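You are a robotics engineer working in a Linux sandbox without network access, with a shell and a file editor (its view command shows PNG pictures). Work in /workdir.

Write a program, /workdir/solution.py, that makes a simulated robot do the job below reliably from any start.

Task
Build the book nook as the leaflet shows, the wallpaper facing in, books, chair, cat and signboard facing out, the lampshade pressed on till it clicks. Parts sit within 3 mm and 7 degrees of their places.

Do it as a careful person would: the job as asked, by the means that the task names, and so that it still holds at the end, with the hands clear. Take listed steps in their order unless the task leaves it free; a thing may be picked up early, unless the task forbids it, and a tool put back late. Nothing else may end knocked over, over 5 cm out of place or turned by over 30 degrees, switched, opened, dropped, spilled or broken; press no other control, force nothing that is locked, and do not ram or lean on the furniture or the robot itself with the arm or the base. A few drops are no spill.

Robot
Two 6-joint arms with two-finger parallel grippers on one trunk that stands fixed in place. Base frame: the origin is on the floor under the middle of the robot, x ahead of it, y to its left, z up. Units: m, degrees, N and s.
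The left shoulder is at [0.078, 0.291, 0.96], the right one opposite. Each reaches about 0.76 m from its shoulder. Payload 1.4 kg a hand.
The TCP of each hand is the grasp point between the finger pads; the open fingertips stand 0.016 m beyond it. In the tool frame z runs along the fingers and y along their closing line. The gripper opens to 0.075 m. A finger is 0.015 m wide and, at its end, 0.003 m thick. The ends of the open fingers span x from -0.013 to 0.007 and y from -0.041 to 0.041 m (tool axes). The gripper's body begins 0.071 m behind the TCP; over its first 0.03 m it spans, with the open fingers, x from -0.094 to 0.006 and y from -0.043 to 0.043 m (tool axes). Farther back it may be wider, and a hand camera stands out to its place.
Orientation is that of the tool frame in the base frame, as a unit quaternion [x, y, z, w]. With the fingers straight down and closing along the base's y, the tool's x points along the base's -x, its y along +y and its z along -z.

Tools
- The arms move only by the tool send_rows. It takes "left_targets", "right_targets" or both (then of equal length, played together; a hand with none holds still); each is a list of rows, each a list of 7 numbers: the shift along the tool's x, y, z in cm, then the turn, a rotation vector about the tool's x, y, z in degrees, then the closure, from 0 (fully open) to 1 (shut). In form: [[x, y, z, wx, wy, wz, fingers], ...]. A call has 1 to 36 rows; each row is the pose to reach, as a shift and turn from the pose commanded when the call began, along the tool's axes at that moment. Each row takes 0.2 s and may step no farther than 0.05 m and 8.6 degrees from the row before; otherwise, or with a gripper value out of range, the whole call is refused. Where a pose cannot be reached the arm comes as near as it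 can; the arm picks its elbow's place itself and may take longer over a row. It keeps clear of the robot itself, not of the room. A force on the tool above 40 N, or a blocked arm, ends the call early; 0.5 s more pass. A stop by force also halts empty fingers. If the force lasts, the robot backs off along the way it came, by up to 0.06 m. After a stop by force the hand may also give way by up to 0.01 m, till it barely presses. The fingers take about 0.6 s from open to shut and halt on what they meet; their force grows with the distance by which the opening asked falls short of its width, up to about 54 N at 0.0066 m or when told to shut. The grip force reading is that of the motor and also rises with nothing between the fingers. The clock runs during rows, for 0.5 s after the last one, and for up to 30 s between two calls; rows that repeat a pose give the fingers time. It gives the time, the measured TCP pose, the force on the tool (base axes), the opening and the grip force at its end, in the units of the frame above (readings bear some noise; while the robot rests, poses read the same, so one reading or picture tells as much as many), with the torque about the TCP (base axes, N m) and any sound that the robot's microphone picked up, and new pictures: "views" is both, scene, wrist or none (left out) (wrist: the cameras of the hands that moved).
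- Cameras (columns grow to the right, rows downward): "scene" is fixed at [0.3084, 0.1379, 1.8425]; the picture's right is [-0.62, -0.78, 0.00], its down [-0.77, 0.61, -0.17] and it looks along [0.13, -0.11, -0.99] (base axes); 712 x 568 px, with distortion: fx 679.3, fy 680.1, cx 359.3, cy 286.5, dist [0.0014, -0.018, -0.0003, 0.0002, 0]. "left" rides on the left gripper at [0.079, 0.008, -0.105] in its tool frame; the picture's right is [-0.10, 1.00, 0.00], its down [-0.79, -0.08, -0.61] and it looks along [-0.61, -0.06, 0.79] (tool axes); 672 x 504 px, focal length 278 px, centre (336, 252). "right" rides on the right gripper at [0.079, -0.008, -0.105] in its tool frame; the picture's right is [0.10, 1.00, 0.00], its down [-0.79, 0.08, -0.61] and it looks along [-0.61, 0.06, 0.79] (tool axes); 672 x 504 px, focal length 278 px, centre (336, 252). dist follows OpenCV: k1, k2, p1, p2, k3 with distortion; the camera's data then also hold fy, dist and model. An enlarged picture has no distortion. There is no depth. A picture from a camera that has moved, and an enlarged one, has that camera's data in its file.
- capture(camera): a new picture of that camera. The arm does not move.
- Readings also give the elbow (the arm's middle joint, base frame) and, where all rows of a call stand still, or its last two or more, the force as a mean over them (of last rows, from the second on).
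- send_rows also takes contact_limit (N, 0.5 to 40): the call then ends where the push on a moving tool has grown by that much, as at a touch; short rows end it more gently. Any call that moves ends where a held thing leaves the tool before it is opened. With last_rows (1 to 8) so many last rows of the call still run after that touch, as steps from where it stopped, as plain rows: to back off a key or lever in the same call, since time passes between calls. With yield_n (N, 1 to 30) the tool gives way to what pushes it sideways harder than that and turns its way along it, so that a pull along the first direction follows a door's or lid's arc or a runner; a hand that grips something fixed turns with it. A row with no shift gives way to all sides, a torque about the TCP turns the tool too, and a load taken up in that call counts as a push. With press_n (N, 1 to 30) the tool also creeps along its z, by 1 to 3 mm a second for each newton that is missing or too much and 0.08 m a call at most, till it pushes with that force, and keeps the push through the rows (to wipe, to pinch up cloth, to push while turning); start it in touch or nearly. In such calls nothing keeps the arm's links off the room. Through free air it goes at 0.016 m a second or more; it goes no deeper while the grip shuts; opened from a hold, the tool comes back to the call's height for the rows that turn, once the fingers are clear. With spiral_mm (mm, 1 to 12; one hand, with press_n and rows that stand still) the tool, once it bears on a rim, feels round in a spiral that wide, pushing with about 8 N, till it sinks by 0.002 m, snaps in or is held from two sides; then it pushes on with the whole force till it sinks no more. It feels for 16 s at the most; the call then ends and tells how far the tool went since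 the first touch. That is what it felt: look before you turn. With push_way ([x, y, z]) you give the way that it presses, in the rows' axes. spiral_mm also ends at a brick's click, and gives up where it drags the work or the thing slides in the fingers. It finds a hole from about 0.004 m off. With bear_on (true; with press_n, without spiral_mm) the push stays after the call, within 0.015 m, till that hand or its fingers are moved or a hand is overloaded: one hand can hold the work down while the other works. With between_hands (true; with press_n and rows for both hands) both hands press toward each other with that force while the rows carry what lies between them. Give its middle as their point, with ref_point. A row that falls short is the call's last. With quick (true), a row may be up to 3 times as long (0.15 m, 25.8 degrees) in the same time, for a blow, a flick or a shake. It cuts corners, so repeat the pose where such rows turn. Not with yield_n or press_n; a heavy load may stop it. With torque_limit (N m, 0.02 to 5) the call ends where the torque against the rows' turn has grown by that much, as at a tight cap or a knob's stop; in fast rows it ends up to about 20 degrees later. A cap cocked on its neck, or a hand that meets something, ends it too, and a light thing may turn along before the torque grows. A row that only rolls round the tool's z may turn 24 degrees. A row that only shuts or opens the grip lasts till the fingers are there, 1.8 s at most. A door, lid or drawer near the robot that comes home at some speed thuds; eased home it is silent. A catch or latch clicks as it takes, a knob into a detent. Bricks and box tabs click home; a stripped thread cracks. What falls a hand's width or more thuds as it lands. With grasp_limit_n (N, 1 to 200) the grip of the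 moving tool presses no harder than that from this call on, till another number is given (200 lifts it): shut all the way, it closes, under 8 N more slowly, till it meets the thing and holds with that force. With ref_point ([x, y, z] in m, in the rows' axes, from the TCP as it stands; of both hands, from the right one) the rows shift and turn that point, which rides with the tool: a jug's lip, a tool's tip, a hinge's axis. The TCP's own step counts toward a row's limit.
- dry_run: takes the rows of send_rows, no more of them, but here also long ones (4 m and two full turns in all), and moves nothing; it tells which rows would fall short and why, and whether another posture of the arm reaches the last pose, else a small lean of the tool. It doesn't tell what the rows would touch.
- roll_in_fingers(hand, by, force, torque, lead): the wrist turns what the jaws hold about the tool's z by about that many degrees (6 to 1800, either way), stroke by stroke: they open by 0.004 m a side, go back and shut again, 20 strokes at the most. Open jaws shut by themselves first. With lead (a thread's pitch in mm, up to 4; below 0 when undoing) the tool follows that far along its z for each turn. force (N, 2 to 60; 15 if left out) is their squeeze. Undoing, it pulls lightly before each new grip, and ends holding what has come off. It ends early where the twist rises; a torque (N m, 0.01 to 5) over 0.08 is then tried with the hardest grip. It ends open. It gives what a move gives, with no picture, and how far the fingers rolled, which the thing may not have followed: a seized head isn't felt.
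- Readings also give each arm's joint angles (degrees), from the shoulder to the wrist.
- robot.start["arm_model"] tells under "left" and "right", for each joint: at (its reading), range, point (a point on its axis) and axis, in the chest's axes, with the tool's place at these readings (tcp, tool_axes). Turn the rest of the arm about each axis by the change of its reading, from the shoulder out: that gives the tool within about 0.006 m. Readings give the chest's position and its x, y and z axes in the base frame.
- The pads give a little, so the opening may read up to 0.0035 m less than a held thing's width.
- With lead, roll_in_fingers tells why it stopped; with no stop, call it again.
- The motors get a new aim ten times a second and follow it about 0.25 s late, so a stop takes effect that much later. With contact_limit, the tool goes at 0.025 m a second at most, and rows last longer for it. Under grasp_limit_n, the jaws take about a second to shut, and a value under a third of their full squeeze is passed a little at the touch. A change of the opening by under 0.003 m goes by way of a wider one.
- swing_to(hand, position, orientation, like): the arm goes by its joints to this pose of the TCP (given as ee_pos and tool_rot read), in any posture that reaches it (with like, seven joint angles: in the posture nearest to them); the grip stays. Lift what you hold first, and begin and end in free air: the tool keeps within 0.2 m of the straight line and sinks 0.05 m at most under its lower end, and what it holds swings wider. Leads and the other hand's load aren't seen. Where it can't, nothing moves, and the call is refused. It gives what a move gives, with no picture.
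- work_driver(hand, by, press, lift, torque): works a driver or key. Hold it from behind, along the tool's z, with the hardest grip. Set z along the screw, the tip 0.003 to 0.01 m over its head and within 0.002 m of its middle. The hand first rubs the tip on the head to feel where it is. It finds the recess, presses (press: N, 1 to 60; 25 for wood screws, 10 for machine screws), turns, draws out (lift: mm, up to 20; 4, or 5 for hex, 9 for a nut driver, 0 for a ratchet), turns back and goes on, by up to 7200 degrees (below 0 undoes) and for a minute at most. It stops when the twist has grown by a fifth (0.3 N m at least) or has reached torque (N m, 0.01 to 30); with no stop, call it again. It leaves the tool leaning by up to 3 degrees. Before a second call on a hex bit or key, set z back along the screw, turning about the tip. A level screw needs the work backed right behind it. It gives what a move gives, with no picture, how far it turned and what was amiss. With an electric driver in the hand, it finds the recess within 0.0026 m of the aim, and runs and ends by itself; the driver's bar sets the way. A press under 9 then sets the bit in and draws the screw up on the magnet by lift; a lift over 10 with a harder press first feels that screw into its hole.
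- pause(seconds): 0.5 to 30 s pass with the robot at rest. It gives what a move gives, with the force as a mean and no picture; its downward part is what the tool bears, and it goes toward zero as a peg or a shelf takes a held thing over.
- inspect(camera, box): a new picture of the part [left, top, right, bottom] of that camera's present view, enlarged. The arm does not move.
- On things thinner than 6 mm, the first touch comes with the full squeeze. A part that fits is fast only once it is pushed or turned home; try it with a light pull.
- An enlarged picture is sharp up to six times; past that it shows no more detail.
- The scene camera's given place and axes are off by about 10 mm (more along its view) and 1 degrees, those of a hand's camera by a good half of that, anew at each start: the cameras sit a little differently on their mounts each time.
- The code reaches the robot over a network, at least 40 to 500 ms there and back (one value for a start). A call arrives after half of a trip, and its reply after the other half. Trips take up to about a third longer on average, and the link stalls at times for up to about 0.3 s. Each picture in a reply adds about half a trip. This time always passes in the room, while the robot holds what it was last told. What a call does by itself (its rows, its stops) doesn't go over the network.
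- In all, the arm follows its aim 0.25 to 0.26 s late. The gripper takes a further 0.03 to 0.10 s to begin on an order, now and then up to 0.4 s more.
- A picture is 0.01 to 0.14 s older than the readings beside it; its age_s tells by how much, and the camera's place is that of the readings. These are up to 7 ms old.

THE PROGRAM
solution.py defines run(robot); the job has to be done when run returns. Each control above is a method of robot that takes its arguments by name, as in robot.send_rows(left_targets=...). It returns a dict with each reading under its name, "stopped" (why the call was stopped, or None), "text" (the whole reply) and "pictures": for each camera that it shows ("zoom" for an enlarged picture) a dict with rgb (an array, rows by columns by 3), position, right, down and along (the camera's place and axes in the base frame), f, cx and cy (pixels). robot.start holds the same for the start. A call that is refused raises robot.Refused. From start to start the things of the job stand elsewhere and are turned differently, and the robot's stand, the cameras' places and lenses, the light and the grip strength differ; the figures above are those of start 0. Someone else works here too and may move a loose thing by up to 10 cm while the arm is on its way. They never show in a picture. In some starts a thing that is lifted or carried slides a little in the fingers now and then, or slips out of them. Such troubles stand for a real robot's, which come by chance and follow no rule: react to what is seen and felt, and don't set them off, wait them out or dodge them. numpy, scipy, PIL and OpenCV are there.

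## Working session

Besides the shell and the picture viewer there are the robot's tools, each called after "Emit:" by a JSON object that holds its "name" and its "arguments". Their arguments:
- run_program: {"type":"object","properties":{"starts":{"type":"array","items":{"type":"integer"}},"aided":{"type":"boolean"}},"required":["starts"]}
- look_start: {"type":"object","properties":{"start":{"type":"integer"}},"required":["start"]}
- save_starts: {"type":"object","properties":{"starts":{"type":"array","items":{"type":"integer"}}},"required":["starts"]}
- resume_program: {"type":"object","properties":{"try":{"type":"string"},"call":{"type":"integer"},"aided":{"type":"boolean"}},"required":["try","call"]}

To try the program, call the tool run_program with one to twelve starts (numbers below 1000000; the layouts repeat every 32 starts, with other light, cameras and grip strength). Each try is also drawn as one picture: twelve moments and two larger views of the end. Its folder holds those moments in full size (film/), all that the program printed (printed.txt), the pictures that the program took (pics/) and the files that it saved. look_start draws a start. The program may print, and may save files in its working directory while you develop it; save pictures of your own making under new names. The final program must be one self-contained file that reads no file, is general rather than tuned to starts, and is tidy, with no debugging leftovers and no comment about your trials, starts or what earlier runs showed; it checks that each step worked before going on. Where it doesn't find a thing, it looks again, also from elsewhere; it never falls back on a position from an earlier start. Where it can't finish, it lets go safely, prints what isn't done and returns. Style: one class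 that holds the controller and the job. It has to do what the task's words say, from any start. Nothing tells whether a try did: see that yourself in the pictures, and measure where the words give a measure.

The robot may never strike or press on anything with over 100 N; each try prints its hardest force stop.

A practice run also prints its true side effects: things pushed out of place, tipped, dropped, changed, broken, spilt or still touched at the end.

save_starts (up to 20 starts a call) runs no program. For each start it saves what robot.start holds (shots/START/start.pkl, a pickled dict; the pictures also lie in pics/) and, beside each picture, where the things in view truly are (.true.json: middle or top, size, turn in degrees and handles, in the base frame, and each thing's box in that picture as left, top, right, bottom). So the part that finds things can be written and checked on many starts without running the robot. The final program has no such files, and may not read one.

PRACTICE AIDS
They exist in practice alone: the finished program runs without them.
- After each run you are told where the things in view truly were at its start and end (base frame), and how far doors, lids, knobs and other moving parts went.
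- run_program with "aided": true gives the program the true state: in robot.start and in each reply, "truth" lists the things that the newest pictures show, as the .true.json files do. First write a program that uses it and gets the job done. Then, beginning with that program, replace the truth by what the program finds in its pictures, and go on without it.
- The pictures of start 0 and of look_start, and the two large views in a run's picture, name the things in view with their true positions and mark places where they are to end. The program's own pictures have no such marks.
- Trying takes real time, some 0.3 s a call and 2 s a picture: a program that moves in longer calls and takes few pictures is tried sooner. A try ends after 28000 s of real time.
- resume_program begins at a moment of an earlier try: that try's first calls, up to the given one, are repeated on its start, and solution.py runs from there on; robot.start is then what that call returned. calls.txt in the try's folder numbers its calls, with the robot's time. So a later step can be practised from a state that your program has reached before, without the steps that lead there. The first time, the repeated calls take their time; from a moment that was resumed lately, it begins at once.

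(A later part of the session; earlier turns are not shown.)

```bash
cd /workdir; cat src/job.py
```

```text
# ---------------------------------------------------------------- the job

SEARCH_ORDER = ["floor", "wall rack", "leaflet", "small rack", "back beam", "front beam", "armchair", "blue shelf",
                "green shelf", "red shelf", "table disc", "lampshade", "teapot", "footstool", "pot plant", "lamp stand",
                "table leg"]
MISTAKEN_TURNS = {"floor": 2, "wall rack": 4, "small rack": 2, "armchair": 4, "teapot": 12}
NEARBY = from_vectors(np.array(list(itertools.product((-4, -2, 0, 2, 4), (-4, -2, 0, 2, 4), (0,)))) * MM)
SLACK, PLAY = 5 * MM, np.array([0.5 * MM, 0.5 * MM, 0.2 * MM, 2.5 * RAD, 0.2 * RAD, 0.5 * RAD])
MOST_STEPS, MOST_TROUBLES, MOST_SLIDES, MOST_RIGHTINGS = 120, 8, 6, 5
SIDED = ("red shelf", "green shelf", "blue shelf", "armchair", "teapot")


class Trouble(Exception):
    """A step did not go as planned; perhaps a thing has to be searched for anew."""

    def __init__(self, text, lost=None):
        super().__init__(text)
        self.lost = lost


class BookNook:
    def __init__(self, robot):
        self.robot, self.belief, self.random = robot, Belief(), np.random.default_rng(0)
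        self.arms = [Arm(robot.start, side, self.belief) for side in ("left", "right")]
        self.scene = SceneCamera(robot.start, self.belief)
        self.things = {kind.name: Thing(kind, self.belief) for kind in kit()}
        self.floor, self.parts = self.things["floor"], list(self.things.values())[4:]
        self.rack, self.mat, self.unsure = self.things["wall rack"], None, set()
        self.site, self.home, self.berth, self.ready, self.leaving = None, None, None, False, False
        self.lost, self.ghosts, self.troubles, self.slides, self.rightings = set(), [], 0, 0, 0

    # ------------------------------------------------------------ driving the arms

    def send(self, arm, aims, closure=None):
        """Plays rows to these poses, which are given as the motors read them."""
        arm.closure = arm.closure if closure is None else closure
        for first in range(0, len(aims), 36):
            rows = [[*(to_vector(inv(arm.aim) @ aim) * ROW).tolist(), arm.closure] for aim in aims[first:first + 36]]
            reply = self.robot.send_rows(**{arm.side + "_targets": rows})
            arm.note(reply)
            arm.aim = aims[first + len(rows) - 1]
            halted = reply["stopped"] or "out of reach" in reply["text"] and "out of reach"
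            if halted:
                arm.aim, arm.adrift = arm.forward(arm.angles + arm.lag), True
            if arm.load and arm.gap < max(arm.held_gap - 3 * MM, 1.5 * MM):
                raise Trouble(f"the {arm.load.name} left the hand", arm.load)
            if halted:
                raise Trouble(f"the {arm.side} arm stopped: {halted}")

    def swing(self, arm, aim):
        arm.note(self.robot.swing_to(hand=arm.side, position=aim[:3, 3].tolist(),
                                     orientation=Rotation.from_matrix(aim[:3, :3]).as_quat().tolist()))
        arm.aim, arm.adrift = aim, False

    def play(self, arm, angles, closure=None):
        """Sends rows to these aims of the joints, with more rows where a step is too long."""
        rows, last = [], arm.aim
        for aim in map(arm.forward, np.clip(angles, arm.limits[0] + 0.5 * RAD, arm.limits[1] - 0.5 * RAD)):
            way = to_vector(inv(last) @ aim)
            count = math.ceil(max(np.linalg.norm(way[:3]) / 0.045, np.linalg.norm(way[3:]) / (8.3 * RAD), 1e-6))
            rows += [blend(last, aim, (k + 1) / count) for k in range(count)]
            last = aim
        self.send(arm, rows, closure)

    def go(self, arm, target, step=0.012):
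        """A straight move through free air to a true pose."""
        start, here = arm.angles, arm.pose
        way = to_vector(inv(here) @ target)
        shares = eased(2 + math.ceil(max(np.linalg.norm(way[:3]) / step, np.linalg.norm(way[3:]) / (4 * RAD))))
        angles = arm.motor_angles(np.array([blend(here, target, share) for share in np.r_[0, shares]]))
        self.play(arm, angles + arm.lead(angles[-1], start))
        arm.learn_lag(start)

    def follow(self, arm, states, closure=None):
        """Goes through free air along these states, one in each row."""
        angles = np.r_[[arm.angles], arm.motor_angles(poses_of(states))]
        before = angles[np.maximum(np.arange(len(angles)) - 2, 0)]
        self.play(arm, (angles + arm.lead(angles, before))[1:], closure)
        arm.learn_lag(before[-1])

    def press(self, arm, stations, point, step):
        """Goes through true poses, each with the force that a point, given in the tool's frame, is to bear down with."""
        poses, forces = [arm.pose], [0.0]
        for target, force in stations:
            here, felt = poses[-1], forces[-1]
            turned = np.linalg.norm(to_vector(inv(here) @ target)[3:])
            count = math.ceil(max(math.dist(apply(here, point), apply(target, point)) / step, 0.06 * turned / step,
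                                  abs(force - felt) / 3, 1))
            poses += [blend(here, target, (k + 1) / count) for k in range(count)]
            forces += [felt + (force - felt) * (k + 1) / count for k in range(count)]
        angles, deeper = (arm.motor_angles(shift(z=-depth) @ np.array(poses)) for depth in (0, 1.5 * MM))
        rows = np.arange(len(angles))
        ways = angles[np.maximum(rows, 2).clip(0, rows[-1])] - angles[np.maximum(rows - 2, 0)]
        ways += (deeper - angles) * np.greater(forces, 0)[:, None]
        self.play(arm, angles + arm.lead(ways, 0) + [arm.bend(q, -force * UP, point) for q, force in zip(angles, forces)])
        self.belief.fade(arm.side + " slop", np.full(6, 0.7), np.full(6, 0.12 * RAD))

    def relax(self, arm):
        """Takes back all push, so that the hand stays where it is when it lets go."""
        aim, slack = arm.solve(arm.aim)[0], arm.angles + arm.lag
        self.play(arm, [(aim + slack) / 2, slack])

    def set_gap(self, arm, gap):
        self.send(arm, [arm.aim], float(np.clip(1 - gap / OPEN, 0, 1)))

    # ------------------------------------------------------------ seeing

    def bodies(self, without=()):
        return [thing.body for thing in self.things.values() if thing.known and thing not in without] + [ROBOT_STAND]

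    def with_load(self, thing):
        return [thing] + [part for part in self.parts if part.parent is thing]

    def free_arms(self):
        return [arm for arm in self.arms if not arm.load]

    def obstacles(self, arm):
        """All that a hand must keep clear of on its way. An arm that holds something fences off its whole side."""
        return self.bodies([arm.load]) + self.ghosts + [other.fence for other in self.arms if other is not arm and other.load]

    def hands(self):
        return [body for arm in self.arms for body in arm.bodies]

    def picture(self, eye, points=None, rim=12):
        """A new view, enlarged to these points."""
        eye.lens.pose, low, high = eye.camera, np.zeros(2), eye.lens.size
        if points is not None:
            pixels = eye.lens.project(points)
            low, high = np.maximum(pixels.min(0) - rim, 0), np.minimum(pixels.max(0) + rim, eye.lens.size)
        half = np.clip(((high - low) / eye.lens.size).max(), 1 / 5, 1) * eye.lens.size / 2
        middle = np.clip((low + high) / 2, half, eye.lens.size - half)
        reply = self.robot.inspect(camera=eye.side, box=[int(v) for v in np.r_[middle - half, middle + half]])
        picture = reply["pictures"]["zoom"]
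        if eye in self.arms:
            eye.locate(View(picture).given @ inv(eye.mount))
        if eye.balance is None:
            eye.balance = mat_balance(picture["rgb"])
        return View(picture, eye.camera, eye.balance)

    def expected(self, eye, thing):
        """Derivative and covariance of a thing's pose as this camera sees it."""
        _, slope = self.belief.linear(lambda: inv(eye.camera) @ thing.pose, eye.eye_keys + thing.keys)
        return slope, self.belief.variance(slope) + np.diag(spread(0.1, 0.1, 0.05, 0.05) ** 2)

    def outline(self, eye, *things):
        """Points that a picture must take in to show these things wherever they may be."""
        points = []
        for thing in things:
            slack = 2.5 * np.sqrt(np.diag(self.expected(eye, thing)[1])[:3].max()) + 2 * MM
            middle = (thing.shape.low + thing.shape.high) / 2
            points.append(apply(thing.pose, thing.shape.corners + slack * np.sign(thing.shape.corners - middle)))
        return np.concatenate(points)

    def fit(self, eye, view, thing, more=np.zeros(6)):
        """Lays a thing onto a view, within what is known of its place and this much more."""
        view.pose, group = eye.camera, self.with_load(thing)
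        prior = self.expected(eye, thing)[1] + as_root(more) @ as_root(more).T
        bodies = [one.body for one in group]
        fit = Fit(view, bodies, prior, in_line(view.eye, bodies, self.bodies(group) + self.hands()) + [BACKDROP])
        return fit.search(int(np.clip(3 * blur_of(view, bodies, prior), 6, 90)))

    def colour(self, view, thing, motion):
        """How well the colours in a view agree with a thing after this motion; at most 0.6."""
        group = self.with_load(thing)
        colours = Colours(view, in_line(view.eye, [thing.body], self.bodies(group) + self.hands()))
        return min(colours.scores([Body(one.shape, motion @ one.pose) for one in group], count=250)[0][0], 0.6)

    def accept(self, eye, view, thing, fit):
        self.belief.learn(self.expected(eye, thing)[0], *with_model_error(fit, view.eye, thing.body))

    def see(self, eye, view, thing, *wider, enough=0.6):
        """Finds a thing in a view and learns from it. If it is not where expected, the wider spreads are tried.

        Walls that stand on it are found first, since they may lean in their slots.
        """
        for wall in self.with_load(thing)[1:]:
            if wall.name.endswith("wall"):
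                self.see(eye, view, wall, PLAY, enough=0.75)
        best, used = self.fit(eye, view, thing), np.zeros(6)
        for more in wider:
            if best.support < 0.8:
                fit = self.fit(eye, view, thing, more)
                if fit.support > best.support + 0.08:
                    best, used = fit, more
        if best.count < 25 or best.support < enough and (
                best.support < enough - 0.3 or best.support + self.colour(view, thing, best.motion) < enough + 0.2):
            return False
        thing.loosen(used)
        self.accept(eye, view, thing, best)
        return True

    def bearing(self, eye, thing, at):
        """What the colours in a view tell of a thing's pose: its direction and, roughly, its turn."""
        sight, size = unit(apply(inv(at), eye.camera[:3, 3])), np.ptp(thing.shape.corners, axis=0).max()
        information = np.zeros((6, 6))
        information[:3, :3] = (np.eye(3) - np.outer(sight, sight)) / (2 * MM + 0.02 * size) ** 2
        information[5, 5] = 1 / (2 * RAD + 5 * MM / size) ** 2
        return information

    def assume(self, eye, thing, at):
        """Takes a thing to stand on the table where this camera seems to show it."""
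        thing.put(None, at, spread(100, 0.3, 0.05, 30 if thing.kind.symmetry else 0.05))
        self.belief.learn(self.expected(eye, thing)[0], self.bearing(eye, thing, at), np.zeros(6))

    def recognise(self, eye, view, thing, at):
        """How well a view shows a thing near this pose, in the best of the turns that look alike, and its pose there."""
        count, found = MISTAKEN_TURNS.get(thing.name, 1), []
        for k in range(count):
            self.assume(eye, thing, at @ turn(2, 2 * math.pi * k / count))
            fit = self.fit(eye, view, thing)
            there = fit.motion @ thing.pose
            place = view.on_level(view.project(there[:3, 3]), at[2, 3])
            merit = (fit.count > 25) * (fit.support + self.colour(view, thing, fit.motion))
            found.append((merit, upright(*place, yaw_of(there))))
        thing.local = None
        return max(found, key=lambda entry: entry[0])

    def find(self, thing, eye, view):
        """Searches a whole view for a loose thing by its colours, and makes sure of it in enlarged views."""
        thing.local, view.pose = None, eye.camera
        group = [Body(one.shape, np.eye(4) if one is thing else one.relative) for one in self.with_load(thing)]
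        colours, tried = Colours(view, self.bodies() + self.hands()), []
        for score, at in colours.search(group, thing.kind.symmetry, self.mat)[:3]:
            if score > 0.2 and not any(merit > 1.15 for merit, *_ in tried):
                self.assume(eye, thing, at)
                zoom = self.picture(eye, self.outline(eye, *self.with_load(thing)))
                tried.append((*self.recognise(eye, zoom, thing, at), zoom))
        merit, at, zoom = max(tried, key=lambda entry: entry[0], default=(0, None, None))
        if merit > 0.85:
            self.assume(eye, thing, at)
            self.see(eye, zoom, thing, enough=0.3)
            self.unsure |= {thing.name} & set(SIDED)
        return thing.known

    def survey(self):
        """Finds with the fixed camera all that it shows."""
        view = self.picture(self.scene)
        self.mat = outline_of_mat(view)
        for thing in self.things.values():
            thing.local = None
        for name, (rack, x, y) in RACKED.items():
            self.things[name].put(self.things[rack], shift(x * MM, y * MM), spread(0.4, 0.2, 0.5, 0.3))
        for name in SEARCH_ORDER:
            self.find(self.things[name], self.scene, view)

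    def see_fingers(self, arm):
        """Finds where the hand's camera truly sits from the open fingers in its picture."""
        body = arm.bodies[0]
        view = self.picture(arm, apply(body.pose, grid((-10, 10), (-55, 55), (-35, 28), pitch=200)))
        slope = self.belief.linear(lambda: inv(arm.camera) @ arm.pose, arm.eye_keys)[1]
        fit = Fit(view, [body], self.belief.variance(slope) + np.diag(spread(0.3, 0.3, 0.1, 0.1) ** 2)).search(60)
        if fit.support > 0.6:
            weaken = np.linalg.inv(np.eye(6) + fit.evidence @ np.diag(spread(0.5, 0.5, 1.5, 1.5) ** 2))
            self.belief.learn(slope, weaken @ fit.evidence, weaken @ (fit.evidence + fit.prior) @ fit.vector)
        return fit.support > 0.6

    def viewpoints(self, arm, middle, ground):
        """Poses near a point that the empty hand can take at ease, well above this height."""
        states = np.r_[middle[:2], ground, math.atan2(*(middle - arm.base)[1::-1]), 0] + self.random.uniform(
            (-0.3, -0.28, 0.04, -1.9, -0.3), (0.15, 0.28, 0.2, 1.9, 0.8), (6000, 5))
        poses = poses_of(states)
        _, joints, stretch = arm.solve(poses)
        poses = poses[(joints > 8 * RAD) & (stretch > 15 * MM) & (states[:, 0] > 0.25)][:900]
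        return poses[Room(self.obstacles(arm), ground).clearance(poses, self.hand_cloud(arm, OPEN)) > 0.025]

    def shown(self, arm, poses, points, room):
< truncated lines 269-761 >
...       costs = self.hold_costs(handle, handle.pose, self.bodies([handle]))
        costs += [reach_costs(arm, there, handle.kind.holds) for arm in self.arms]
        side, k = np.unravel_index(np.argmin(costs), costs.shape)
        if costs[side, k] == np.inf:
            raise Trouble(f"the {board.name} is out of reach")
        arm, place = self.arms[side], handle.relative
        self.take(arm, handle, k)
        if handle is not board:
            board.put(arm, handle.relative @ inv(place), spread(2, 1, 1, 1))
        try:
            self.drag(arm, board, goal)
        finally:
            board.hand_over(None)
            if handle is not board:
                handle.put(board, place, spread(0.4, 0.2, 1, 0.3))
            board.settle()
            self.let_go(arm, None if handle is board else board)
        self.sight(arm, board)

    def drag(self, arm, board, goal):
        """Draws a held board to a pose in stages, as long as its handle stays upright."""
        start, way = board.pose, to_vector(inv(board.pose) @ goal)
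        stages = math.ceil(max(np.linalg.norm(way[:3]) / 0.045, abs(way[5]) / (18 * RAD), 1))
        for stage in range(1, stages + 3):
            self.push(arm, board, [(board.pose, 1), (blend(start, goal, min(stage / stages, 1)), 1)], step=0.006)
            self.relax(arm)
            board.loosen(spread(2, 1, 1.5, 2))
            view = self.picture(arm, self.outline(arm, board, arm.load))
            if not all(self.see(arm, view, thing, spread(15, 0, 4, 8)) for thing in dict.fromkeys((board, arm.load))):
                return
            if not is_off(board.pose, goal, 5, 3) or tilt_of(arm.load.pose) > 5 * RAD:
                return

    # ------------------------------------------------------------ mounting

    def above(self, arm, place, height):
        """The held part's pose at a height on its way down to a place."""
        return arm.descent(place @ inv(arm.load.relative), place[:3, 3])(height) @ place

    def line_up(self, arm, part, place, height):
        """Brings the held part to a height above a place, coming down anew until it is close enough."""
        for attempt in range(3):
            if attempt:
                self.go(arm, self.above(arm, place(), height + 12 * MM) @ inv(part.relative))
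            self.go(arm, self.above(arm, place(), height) @ inv(part.relative), 0.007)
            self.look(arm, part)
            miss = part.pose[:3, 3] - place()[:3, 3]
            if np.linalg.norm(miss[:2]) < 1.8 * MM and miss[2] > height - 3 * MM:
                return

    def onto_pegs(self, arm, part, seat):
        """Lowers a part over its pegs."""
        self.line_up(arm, part, seat, (PEG + 5) * MM)
        self.push(arm, part, [(self.above(arm, seat(), (PEG + 1.5) * MM), 0), (seat(), 0), (seat(), 3)])

    def into_slots(self, arm, part, seat):
        """Sets a plate down aslant just short of its slots, draws it across till it drops in, and rights it."""
        def at(*where):
            return seat() @ slanted(part.kind.outward, *where)

        self.line_up(arm, part, lambda: at(-1.6, TAB, 6), 5 * MM)
        self.push(arm, part, [(self.above(arm, at(-1.6, TAB, 6), 1.5 * MM), 0), (at(-1.6, 7, 6), 0.5), (at(3, 6, 6), 1),
                              (at(5, 5, 6, 2), 1), (at(6, 5, 6, -2), 1), (at(4, 3, 3, 2), 1.5), (at(2, 1, 0, -1), 2),
                              (at(0, 0, -0.5), 4), (at(0, 0, 0), 4)], (0, 0, -TAB * MM), 1.2 * MM)

    def onto_tabs(self, arm, part, seat):
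        """Draws the low end of a slanting beam inward over one wall's tab, and then the other end over the other's.

        Outward the walls tip along with the beam. The one that leans more comes first, and is righted on the way.
        """
        wall = max(map(self.things.get, part.kind.on), key=lambda wall: wall.leaning)
        side, out = np.sign(apply(inv(seat()), wall.pose[:3, 3])[0]), max(wall.leaning, 0) / MM

        def at(inward, height, slant):
            tab = apply(inv(seat()) @ wall.pose, (0, -wall.leaning, WALL * MM))[0]
            return seat() @ shift(tab - side * inward * MM, 0, height * MM) @ turn(1, side * slant * RAD) @ shift(-side * 75 * MM)

        self.line_up(arm, part, lambda: at(-out - 3, 8, 4), 5 * MM)
        self.push(arm, part, [(at(-out - 3, 5, 4), 1), (at(5, 4, 4), 1.5), (at(3, 2, 3), 1.5)], (side * 75 * MM, 0, 0), 1.2 * MM)
        for _ in range(3):
            self.push(arm, part, [(at(3, 2, 3.5), 0.5), (at(3, 2, 1), 1.5), (at(-6, 2, 0), 2), (at(2, 0, 0), 3), (at(0, 0, 0), 4)],
                      (-side * 25 * MM, 0, 0), 0.8 * MM)
            first, second = apply(inv(seat()) @ part.pose, [(side * 75 * MM, 0, 0), (-side * 75 * MM, 0, 0)])[:, 2]
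            if first > 6 * MM or second < 4 * MM:
                return

    def click(self, arm, part):
        """Presses the lampshade harder and harder till it clicks."""
        seat = part.pose
        for force in (8, 12, 16, 20):
            if not arm.snapped:
                self.push(arm, part, [(seat, force)])
        self.relax(arm)

    def insert(self, arm, part, seat):
        """Works the held part into a seat, trying again a little aside; tells whether it has gone in."""
        beam, wall = part.name.endswith("beam"), part.name.endswith("wall")
        turned = part.kind.turns[self.easiest(arm, seat() @ part.kind.turns)]
        way = self.into_slots if part.name in RACKED else self.onto_tabs if beam else self.onto_pegs
        before = shift(y=13 * MM * wall) @ turned
        self.travel(arm, self.above(arm, seat() @ before, part.kind.depth + 17 * MM) @ inv(part.relative))
        seen = self.look(arm, part)
        for attempt, offset in enumerate((0, 0, 0, 1.5, -1.5, 0, 3, -3)):
            if (attempt in (2, 5) or not attempt and not seen) and not self.leaving:
                self.watch(part)
            aside = shift(*offset * MM * unit(arm.pose[:3, int(beam)] * (1, 1, 0)))
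            way(arm, part, lambda: aside @ seat() @ turned)
            self.relax(arm)
            self.floor.loosen(spread(0.4, 0, 0, 0.2))
            self.look(arm, part)
            height = apply(inv(seat()), part.pose[:3, 3])[2]
            if part.name == "lampshade" and height < 3.7 * MM:
                self.click(arm, part)
            if arm.snapped if part.name == "lampshade" else height < (2.5 * MM if beam else 0.45 * part.kind.depth):
                return True
            self.go(arm, shift(z=16 * MM) @ arm.pose)
        self.go(arm, self.above(arm, seat() @ before, part.kind.depth + 17 * MM) @ inv(part.relative))
        return False

    def mount(self, arm, part):
        """Sets the held part into its seat and lets go of it."""
        if not (arm.snapped and part.name == "lampshade" or self.insert(arm, part, lambda: self.seat(part))):
            raise Trouble(f"the {part.name} does not go into its seat")
        self.let_go(arm, self.floor)
        self.approve(arm, part)

    def put_back(self, arm, part):
        """Returns a plate, which cannot stand on the table, to its slots in the rack."""
        rack, x, y = RACKED[part.name]
        self.leaving = True
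        if not self.insert(arm, part, lambda: self.things[rack].pose @ shift(x * MM, y * MM)):
            raise Trouble(f"the {part.name} does not go into its rack")
        self.let_go(arm, self.things[rack])

    def right(self, wall):
        """Pushes the top of the leaning window wall upright with one finger; the other passes before the back beam."""
        kind, gap = wall.kind, 0.06
        tools = self.seat(wall) @ shift(y=(PLY / 2 + 1.2) * MM - gap / 2, z=4 * MM) @ kind.holds
        back = shift(*self.seat(wall)[:3, 1] * (wall.leaning + 4 * MM))
        costs = room_costs(self.arms[0], back @ tools, np.full(len(tools), gap), self.bodies([wall]))[0]
        costs = costs + kind.costs + [reach_costs(arm, back, tools) for arm in self.arms]
        side, k = np.unravel_index(np.argmin(costs), costs.shape)
        self.rightings += 1
        if costs[side, k] < np.inf:
            arm, hold = self.arms[side], inv(self.seat(wall)) @ tools[k]
            self.travel(arm, shift(z=self.rise(tools[k], wall) + 9 * MM) @ back @ tools[k], gap)
            self.sight(arm, wall)
            for place in (back, np.eye(4), back, shift(z=self.rise(tools[k], wall) + 9 * MM) @ back):
                self.go(arm, place @ self.seat(wall) @ hold, 0.004)
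            wall.loosen(PLAY)
            self.sight(arm, wall)

    def approve(self, arm, part):
        """Checks that a part has stayed in its seat, if need be in a second view from elsewhere."""
        free, fast = bool(part.kind.symmetry), arm.snapped and part.name == "lampshade"
        turned = min(part.kind.turns, key=lambda T: abs(yaw_of(inv(part.pose) @ self.seat(part) @ T)))
        for again in (False, True):
            part.put(self.floor, inv(self.floor.pose) @ self.seat(part) @ turned, spread(0.5, 0.15, 0.5, 0.8 * free + 0.05))
            arm = again and self.face(part) or arm
            view = self.picture(arm, self.outline(arm, part), 90)
            self.see(arm, view, self.floor, spread(4, 0, 0, 2))
            seen = self.see(arm, view, part, spread(3, 3, 5, 5 * free), enough=0.5)
            miss = to_vector(inv(self.floor.pose @ part.kind.seat @ turned) @ part.pose)
            part.seated = fast or seen and np.linalg.norm(miss[:3]) < 2.5 * MM and np.linalg.norm(miss[3:5 + free]) < 5 * RAD
            if part.seated:
                self.troubles = 0
                return
        raise Trouble(f"the {part.name} is not in its seat", None if seen else part)

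    # ------------------------------------------------------------ the order of work

    def prepare(self):
        """One step toward having the floor plate in easy reach and all parts where they can be had later."""
        if self.site is None:
            self.home = self.rack.pose
            self.site = self.choose_site()
            self.berth = self.choose_berth(self.things["window wall"])
        if is_off(self.rack.pose, self.berth, 10, 6) and self.slides < MOST_SLIDES / 2:
            self.slides += 1
            return self.slide(self.rack, self.things["clock wall"], self.berth)
        if is_off(self.floor.pose, self.site, 12, 6):
            options = [(*self.choose_spot(thing), thing) for thing in self.in_lane(self.site) if thing in self.parts]
            if not options:
                return self.slide(self.floor, self.floor, self.site)
            cost, spot, part = min(options, key=lambda option: option[0])
            if cost == np.inf:
                raise Trouble("there is no room for the floor plate")
            return self.stow(part, spot)
        for part in self.parts:
            if not part.parent and self.hold_costs(part, part.pose, self.outlook(part, self.floor.pose)).min() > DETOUR:
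                if self.take_cost(part) < DETOUR or self.hindrance(part):
                    return self.bring_out(part)
        self.ready = True

    def askew(self):
        wall = self.things["window wall"]
        return wall.seated and wall.leaning > 3.5 * MM and self.rightings < MOST_RIGHTINGS

    def step(self):
        """Does the next thing that has to be done."""
        part = next((part for part in self.parts if not part.seated), None)
        for one in [self.floor] + self.parts:
            if not one.known:
                raise Trouble(f"the {one.name} cannot be found")
        for arm in self.arms:
            if arm.load:
                keep_on = arm.load is part and self.ready and (part.name in RACKED or self.troubles % 3 or arm.snapped)
                return self.mount(arm, part) if keep_on else self.set_down(arm, *self.spots(arm.load))
        if self.askew():
            return self.right(self.things["window wall"])
        if self.unsure:
            return self.examine(self.things[min(self.unsure)])
        if not self.ready:
            return self.prepare()
        self.site = self.floor.pose
        cost, arm, k = self.transfer(part, self.seat(part))
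        astray = part.name == "clock wall" and is_off(self.rack.pose, self.home, 44, 26)
        if part.parent is self.rack and (astray or cost > 2 * DETOUR) and self.slides < MOST_SLIDES:
            berth = self.choose_berth(part)
            if is_off(self.rack.pose, berth, 10, 6):
                self.slides += 1
                return self.slide(self.rack, self.things["clock wall"], berth)
        if cost > DETOUR + 2 and not part.parent:
            if self.take_cost(part) > DETOUR and self.hindrance(part):
                return self.bring_out(part)
            detour, spot = self.choose_spot(part)
            if detour + 3 < cost:
                return self.stow(part, spot)
        if cost == np.inf:
            raise Trouble(f"the {part.name} is out of reach")
        self.take(arm, part, k)
        self.lift(arm, part)
        self.mount(arm, part)

    def recover(self):
        """Backs off after a trouble and finds out how things stand."""
        for thing in self.lost:
            thing.hand_over(None)
        for arm in self.arms:
            arm.load = None if arm.load in self.lost else arm.load
            if not arm.parked:
                self.go(arm, shift(z=20 * MM) @ arm.pose)
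        self.review()

    def work(self):
        """Goes on step by step till all parts sit, or till troubles keep coming with no headway."""
        troubled = False
        for _ in range(MOST_STEPS):
            if self.troubles > MOST_TROUBLES or all(part.seated for part in self.parts) and not self.askew():
                return
            try:
                if troubled:
                    self.recover()
                troubled = False
                self.step()
            except (Trouble, self.robot.Refused) as trouble:
                print("Trouble:", trouble)
                self.troubles, troubled = self.troubles + 1, True
                self.lost |= {getattr(trouble, "lost", None)} - {None}

    def finish(self):
        """Sets down what a hand still holds, takes both hands clear and tells how far the job has got."""
        for arm in self.arms:
            try:
                arm.load = None if arm.load in self.lost else arm.load
                if arm.load and arm.load.name in RACKED:
                    self.put_back(arm, arm.load)
                elif arm.load:
                    self.set_down(arm, *self.spots(arm.load))
                self.park(arm)
            except (Trouble, self.robot.Refused) as trouble:
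                print("Trouble:", trouble)
        left = [part.name for part in self.parts if not part.seated]
        print(f"Not done: {', '.join(left)}." if left else "The book nook is built.")

    def build(self):
        try:
            self.get_to_know()
            self.work()
        except (Trouble, self.robot.Refused) as trouble:
            print("Trouble:", trouble)
        self.finish()


def run(robot):
    BookNook(robot).build()
```

```bash
cd /workdir; sed -n 262,520p src/job.py
```

```text
            (-0.3, -0.28, 0.04, -1.9, -0.3), (0.15, 0.28, 0.2, 1.9, 0.8), (6000, 5))
        poses = poses_of(states)
        _, joints, stretch = arm.solve(poses)
        poses = poses[(joints > 8 * RAD) & (stretch > 15 * MM) & (states[:, 0] > 0.25)][:900]
        return poses[Room(self.obstacles(arm), ground).clearance(poses, self.hand_cloud(arm, OPEN)) > 0.025]

    def shown(self, arm, poses, points, room):
        """For each pose of the hand and each point, whether the hand's camera would show it."""
        cameras = poses @ arm.mount
        x, y, z = np.einsum("nji,nkj->ink", cameras[:, :3, :3], points - cameras[:, None, :3, 3])
        shown = (np.abs(x) < 0.8 * z) & (y < -0.12 * z) & (y > -0.7 * z)
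        i, k = np.nonzero(shown)
        shown[i, k] = room.in_sight(cameras[i, :3, 3], points[k])
        return shown

    def calibrate(self, arm):
        """Learns an arm's errors from views of the floor plate out of very different postures."""
        middle = self.floor.pose[:3, 3]
        poses = self.viewpoints(arm, middle, TABLE_Z + 0.14)
        poses = poses[self.shown(arm, poses, middle[None], Room(self.bodies([self.floor])))[:, 0]]
        distance = np.linalg.norm((poses @ arm.mount)[:, :3, 3] - middle, axis=1)
        poses = poses[distance < np.percentile(distance, 70)]
        q, chosen, fingers, views = arm.solve(poses)[0], [], False, 0
        for _ in range(5):
            apart = np.linalg.norm((q[:, None] - q[chosen]) * (3, 2, 1.5, 1.5, 1.5, 0.7), axis=2).min(1, initial=9)
            chosen.append(int(np.argmax(apart)))
        for k in sorted(chosen, key=lambda k: q[k, 5]):
            self.travel(arm, poses[k], OPEN)
            view = self.picture(arm, self.outline(arm, self.floor) if views else None)
            fingers = fingers or self.see_fingers(arm)
            self.glimpse(arm, view, self.floor)
            views += self.see(arm, view, self.floor)
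        return fingers and views >= 3

    def glimpse(self, eye, view, thing):
        """Learns from the colours alone where a view shows a thing, if that is only roughly known."""
        view.pose = eye.camera
        slope, covariance = self.expected(eye, thing)
        if blur_of(view, [thing.body], covariance) > 12:
            colours = Colours(view, self.hands())
            score, at = colours.align([Body(thing.shape, np.eye(4))], thing.pose, 2 * covariance, 1600, 9)
            information = self.bearing(eye, thing, at) + np.diag(spread(10, 10, 3, 3) ** -2.0)
            if score > 0.3:
                self.belief.learn(slope, information, information @ to_vector(inv(thing.pose) @ at))

    def face(self, part):
        """Takes a free hand to where its camera sees a part well from before or behind, and tells which."""
        low, high = part.shape.low, part.shape.high
        middle, room = apply(part.pose, (0, 0, high[2] / 2)), Room(self.bodies([part]))
        faces, options = apply(part.pose, [(0, low[1], high[2] / 2), (0, high[1], high[2] / 2)]), []
        for arm in self.free_arms():
            poses = self.viewpoints(arm, middle, TABLE_Z + 0.03)
            sight = (poses @ arm.mount)[:, :3, 3] - middle
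            facing = unit(sight) @ part.pose[:3, 1]
            shown = self.shown(arm, poses, faces, room)[np.arange(len(poses)), np.int32(facing > 0)]
            merit = shown * np.minimum(np.abs(facing), 0.6) / np.maximum(np.linalg.norm(sight, axis=1), 0.17)
            options += [(merit[k], arm, poses[k]) for k in np.argsort(-merit)[:3] if merit[k]]
        for _, arm, target in sorted(options, key=lambda option: -option[0]):
            if self.way(arm, state_of(target, arm), OPEN) is not None:
                self.travel(arm, target, OPEN)
                return arm
        return None

    def examine(self, part):
        """Tells from close by which way a part faces."""
        arm = self.face(part)
        if not arm:
            raise Trouble(f"the {part.name} cannot be seen from close by", part)
        view = self.picture(arm, self.outline(arm, part), 25)
        merit, at = self.recognise(arm, view, part, part.pose)
        self.assume(arm, part, at)
        if merit < 0.75:
            raise Trouble(f"the {part.name} is not where it was", part)
        self.see(arm, view, part, enough=0.3)
        if part.name.endswith("shelf") and not books_in_front(view, part.pose):
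            self.assume(arm, part, part.pose @ turn(2, math.pi))
            self.see(arm, view, part, enough=0.3)
        self.unsure.discard(part.name)

    def review(self):
        """Makes sure with the fixed camera that the loose things stand where they are believed to, or finds them anew."""
        self.park(*self.arms)
        view = self.picture(self.scene)
        loose = [thing for thing in self.things.values() if not thing.parent and not thing.seated]
        for thing in [thing for thing in loose if thing.known]:
            group = self.with_load(thing)
            score, seen = Colours(view, self.bodies(group) + self.hands()).scores([one.body for one in group], NEARBY)
            if thing in self.lost or seen.mean() > 0.5 and score.max() < 0.22:
                self.ghosts += [one.body for one in group]
                thing.local = None
        self.lost = set()
        missing = [thing for thing in map(self.things.get, SEARCH_ORDER) if not thing.known]
        self.explore([thing for thing in missing if not self.find(thing, self.scene, view)], view)
        self.ghosts = [body for body in self.ghosts if not self.things[body.name].known]

    def explore(self, missing, view):
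        """Searches with the hands' cameras, first where the fixed camera does not see."""
        if not missing:
            return
        spots = np.stack(np.meshgrid(np.arange(0.25, 0.8, 0.04), np.arange(-0.6, 0.75, 0.04), TABLE_Z + 0.01), -1).reshape(-1, 3)
        room = Room(self.bodies())
        spots = spots[(inside(self.mat, spots) > -0.03) & room.in_sight(spots + UP, spots)]
        seen = view.inside(view.project(spots), 10) & (cast(view.eye, unit(spots - view.eye), self.bodies() + self.hands())[0] == np.inf)
        wanted = np.where(seen, 0.05, 1.0)
        options = [(arm, self.viewpoints(arm, arm.base + (0.45, 0, 0), TABLE_Z + 0.12)[:150]) for arm in self.free_arms()]
        shown = [self.shown(arm, poses, spots, room) & (np.linalg.norm(spots - poses[:, None, :3, 3], axis=2) < 0.38)
                 for arm, poses in options]
        for _ in range(8):
            side = int(np.argmax([(some @ wanted).max() for some in shown]))
            (arm, poses), k = options[side], np.argmax(shown[side] @ wanted)
            wanted[shown[side][k]] *= 0.02
            self.travel(arm, poses[k], OPEN)
            view = self.picture(arm)
            missing = [thing for thing in missing if not self.find(thing, arm, view)]
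            if not missing:
                return

    def get_to_know(self):
        """Finds all things, and the errors of the arms and cameras."""
        for arm in self.arms:
            self.swing(arm, tool_pose(arm.base + (0.22, arm.base[1] / 3, 0.06), arm.base[1], 0.1))
            self.follow(arm, paced(np.array([state_of(arm.pose, arm), arm.rest]), MARGINS[-1]), closure=0.0)
        for _ in range(3):
            self.survey()
            if self.floor.known:
                before = inv(self.scene.camera) @ self.floor.pose
                learnt = all([self.calibrate(arm) for arm in self.arms])
                self.park(*self.arms)
                view = self.picture(self.scene, self.outline(self.scene, self.floor))
                fit = self.fit(self.scene, view, self.floor, spread(3, 0, 0, 1))
                after = fit.motion @ self.floor.pose
                moved = view.project(apply(after, self.floor.shape.corners)) - view.project(
                    apply(self.scene.camera @ before, self.floor.shape.corners))
                if learnt and fit.support > 0.6 and np.abs(moved).max() < 5:
                    self.mat = outline_of_mat(self.picture(self.scene))
                    return self.review()
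            for eye in self.arms + [self.scene]:
                eye.forget()
        raise Trouble("the floor plate cannot be seen well enough")

    # ------------------------------------------------------------ planning

    def seat(self, part):
        """Where a part belongs: its place on the floor plate, shifted with the parts that carry it."""
        under = [self.things[name] for name in part.kind.on]
        shifts = [apply(one.relative @ inv(one.kind.seat), (*one.kind.seat[:2, 3], part.kind.seat[2, 3])) - one.kind.seat[:3, 3]
                  for one in under if one.seated]
        return self.floor.pose @ shift(*np.mean(shifts or [np.zeros(3)], 0)[:2]) @ part.kind.seat

    def nook(self, part, site):
        """The nook as it will stand at this site when a part's turn comes."""
        return [Body(self.floor.shape, site)] + [Body(one.shape, site @ (one.relative if one.seated else one.kind.seat))
                                                 for one in self.parts[:self.parts.index(part)]]

    def outlook(self, part, site):
        """All that will stand about when a part's turn comes."""
        return self.nook(part, site) + self.bodies([self.floor] + self.parts[:self.parts.index(part) + 1])

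    def hold_costs(self, part, at, others, taking=True, reach=True):
        """For each arm and each hold, how hard it is to take the part at this pose or to put it there."""
        kind, tools = part.kind, at @ part.kind.holds
        costs = np.where(kind.square | taking, kind.costs / 2 + (kind.skews + part.mishaps) * taking, np.inf)
        if reach:
            costs += [reach_costs(arm, at, kind.holds, LIFT if taking else kind.way_in) for arm in self.arms]
        some = np.isfinite(costs).any(0)
        gaps = np.minimum(kind.spans[some] + 2 * (SLACK if taking else SLACK - MM), OPEN)
        costs[:, some] += room_costs(self.arms[0], tools[some], gaps, others, Body(part.shape, at))[0]
        return costs

    def take_cost(self, part):
        return self.hold_costs(part, part.pose, self.bodies([part])).min()

    def transfer(self, part, at, skewed=False):
        """The cost, the arm and the hold of the best way to take a part from where it is to this pose."""
        kind, others = part.kind, self.bodies([part])
        costs = self.hold_costs(part, part.pose, others) + np.where(kind.square | skewed, 0, np.inf)
        costs += kind.by_family(self.hold_costs(part, at, others, False))[:, kind.families]
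        side, k = np.unravel_index(np.argmin(costs), costs.shape)
        return costs[side, k], self.arms[side], k

    def reach_table(self, kind, places, some, path=LIFT):
        """For each arm, each of these places of a part and some of its holds, the cost of reaching it."""
        costs = np.full((2, len(places), len(kind.holds)), np.inf, np.float32)
        for first in range(0, len(places), 100):
            batch = slice(first, first + 100)
            costs[:, batch, some] = [reach_costs(arm, places[batch, None], kind.holds[some], path) for arm in self.arms]
        return costs

    def lane(self, board, goal):
        """The floor plate or a rack at some places on its way to this pose."""
        return [Body(board.shape, blend(board.pose, goal, share)) for share in np.linspace(0, 1, 6)]

    def in_lane(self, site):
        """The things that are in the way if the floor plate is slid to this site."""
        outlines = [footprint(body) for body in self.lane(self.floor, site)]
        return [thing for thing in self.things.values() if thing is not self.floor and not thing.parent
                for outline in [footprint(thing.body)] if math.dist(outline.mean(0), site[:2, 3]) < 0.45
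                and any(distance_between(outline, one) < margin * MM for one, margin in zip(outlines[1:], (5, 7, 7, 7, 14)))]

    def berths(self, homeward, others=()):
        """The wall rack's pose and those to which it can be slid, anywhere near or back to its own place, with the costs."""
        rack, handle, steps = self.rack, self.things["clock wall"], range(-36, 37, 12)
        if homeward:
            berths = around(self.home, steps, steps, range(-21, 22, 7))
            berths = berths[np.linalg.norm(berths[:, :2, 3] - self.home[:2, 3], axis=1) < 39 * MM]
        else:
            berths = around(rack.pose, range(-120, 41, 20), range(-30, 260, 30), range(-75, 76, 15))
        room = Room(self.bodies(self.with_load(rack)) + list(others))
        least = min(4 * MM, room.clearance(rack.pose[None], rack.kind.cloud)[0])
        berths = berths[(inside(self.mat, corners_at(berths, rack.shape)).min(1) > -10 * MM) & (drag_costs(rack.pose, berths) < np.inf)]
        ways = np.array([to_vector(inv(rack.pose) @ berth) for berth in berths]).reshape(-1, 6)
        for share in np.linspace(1, 0, 8, endpoint=False):
            ways = ways[room.clearance(rack.pose @ from_vectors(share * ways), rack.kind.cloud) >= least]
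        berths = rack.pose @ from_vectors(np.r_[np.zeros((1, 6)), ways])
        grasps = (self.hold_costs(handle, handle.pose, self.bodies([handle]))[:, None]
                  + self.reach_table(handle.kind, berths @ handle.relative, handle.kind.costs < np.inf))
        costs = DETOUR + np.minimum(grasps.min((0, 2)), 20 * DETOUR) + drag_costs(rack.pose, berths)
        costs[0] = 5 * DETOUR if homeward and is_off(rack.pose, self.home, 44, 26) else 0
        return berths, costs

    def choose_site(self):
        """Where to build, so that each part can be taken to its seat with reach to spare and few things have to be moved."""
        here, kind = self.floor.pose, self.floor.kind
        sites = around(upright(0, 0, here[2, 3], yaw_of(here)), range(370, 520, 20), range(-80, 190, 25),
                       (0, -12, 12, -28, 28, -45, 45, -65, 65, -90, 90))
        sites = np.r_[[here], sites[inside(self.mat, corners_at(sites, kind.shape)).min(1) > -3 * MM]]
        slides = self.hold_costs(self.floor, here, self.bodies([self.floor]))[:, None] + self.reach_table(kind, sites, kind.coarse)
        totals = 5 + slides.min((0, 2)) + [np.linalg.norm(to_vector(inv(here) @ site) * (10, 10, 0, 0, 0, 2)) for site in sites]
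        totals[0], berths, puts = 0, [self.berths(homeward) for homeward in (False, True)], {}

        def cost(part, takes, some=slice(None)):
            takes = np.minimum(part.kind.by_family(takes), np.inf if part.name in RACKED else DETOUR)
            return np.minimum((takes[:, None] + puts[part][:, some]).min((0, 2)), 10 * DETOUR)

        def among_all(part, site):
            """What a plate costs to take from the small rack, with the nook standing at this site."""
            gone = self.in_lane(site) + self.with_load(self.rack) + [self.floor] + self.parts[:self.parts.index(part) + 1]
            return self.hold_costs(part, part.pose, self.nook(part, site) + self.bodies(gone))

        rough = {}
        for part in self.parts:
            kind = part.kind
            puts[part] = kind.by_family(2 * self.reach_table(kind, shift(10 * MM) @ sites @ kind.seat, kind.coarse, kind.way_in)
                                        + self.hold_costs(part, here @ kind.seat, self.nook(part, here), False, False)[:, None])
            if part.parent is self.rack:
                places, costs = berths[part.name == "clock wall"]
                takes = (self.reach_table(kind, places @ part.relative, kind.coarse) + costs[:, None] / 2).min(1)
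            else:
                takes = self.hold_costs(part, part.pose, self.bodies([part, self.floor] + self.with_load(self.rack)))
            rough[part] = cost(part, takes)
        totals += sum(rough.values())
        small = self.with_load(self.things["small rack"])[1:]
        return sites[cheapest(
            totals, lambda k: sum(0.7 * DETOUR if thing in self.parts else np.inf for thing in self.in_lane(sites[k]) if k),
            lambda k: sum(cost(part, among_all(part, sites[k]), [k])[0] - rough[part][k] for part in small))]

    def choose_berth(self, first):
        """Where to slide the wall rack to, so that this wall can be had, and perhaps the next and the parts around."""
        rack, handle, walls = self.rack, self.things["clock wall"], self.with_load(self.rack)[1:]
```

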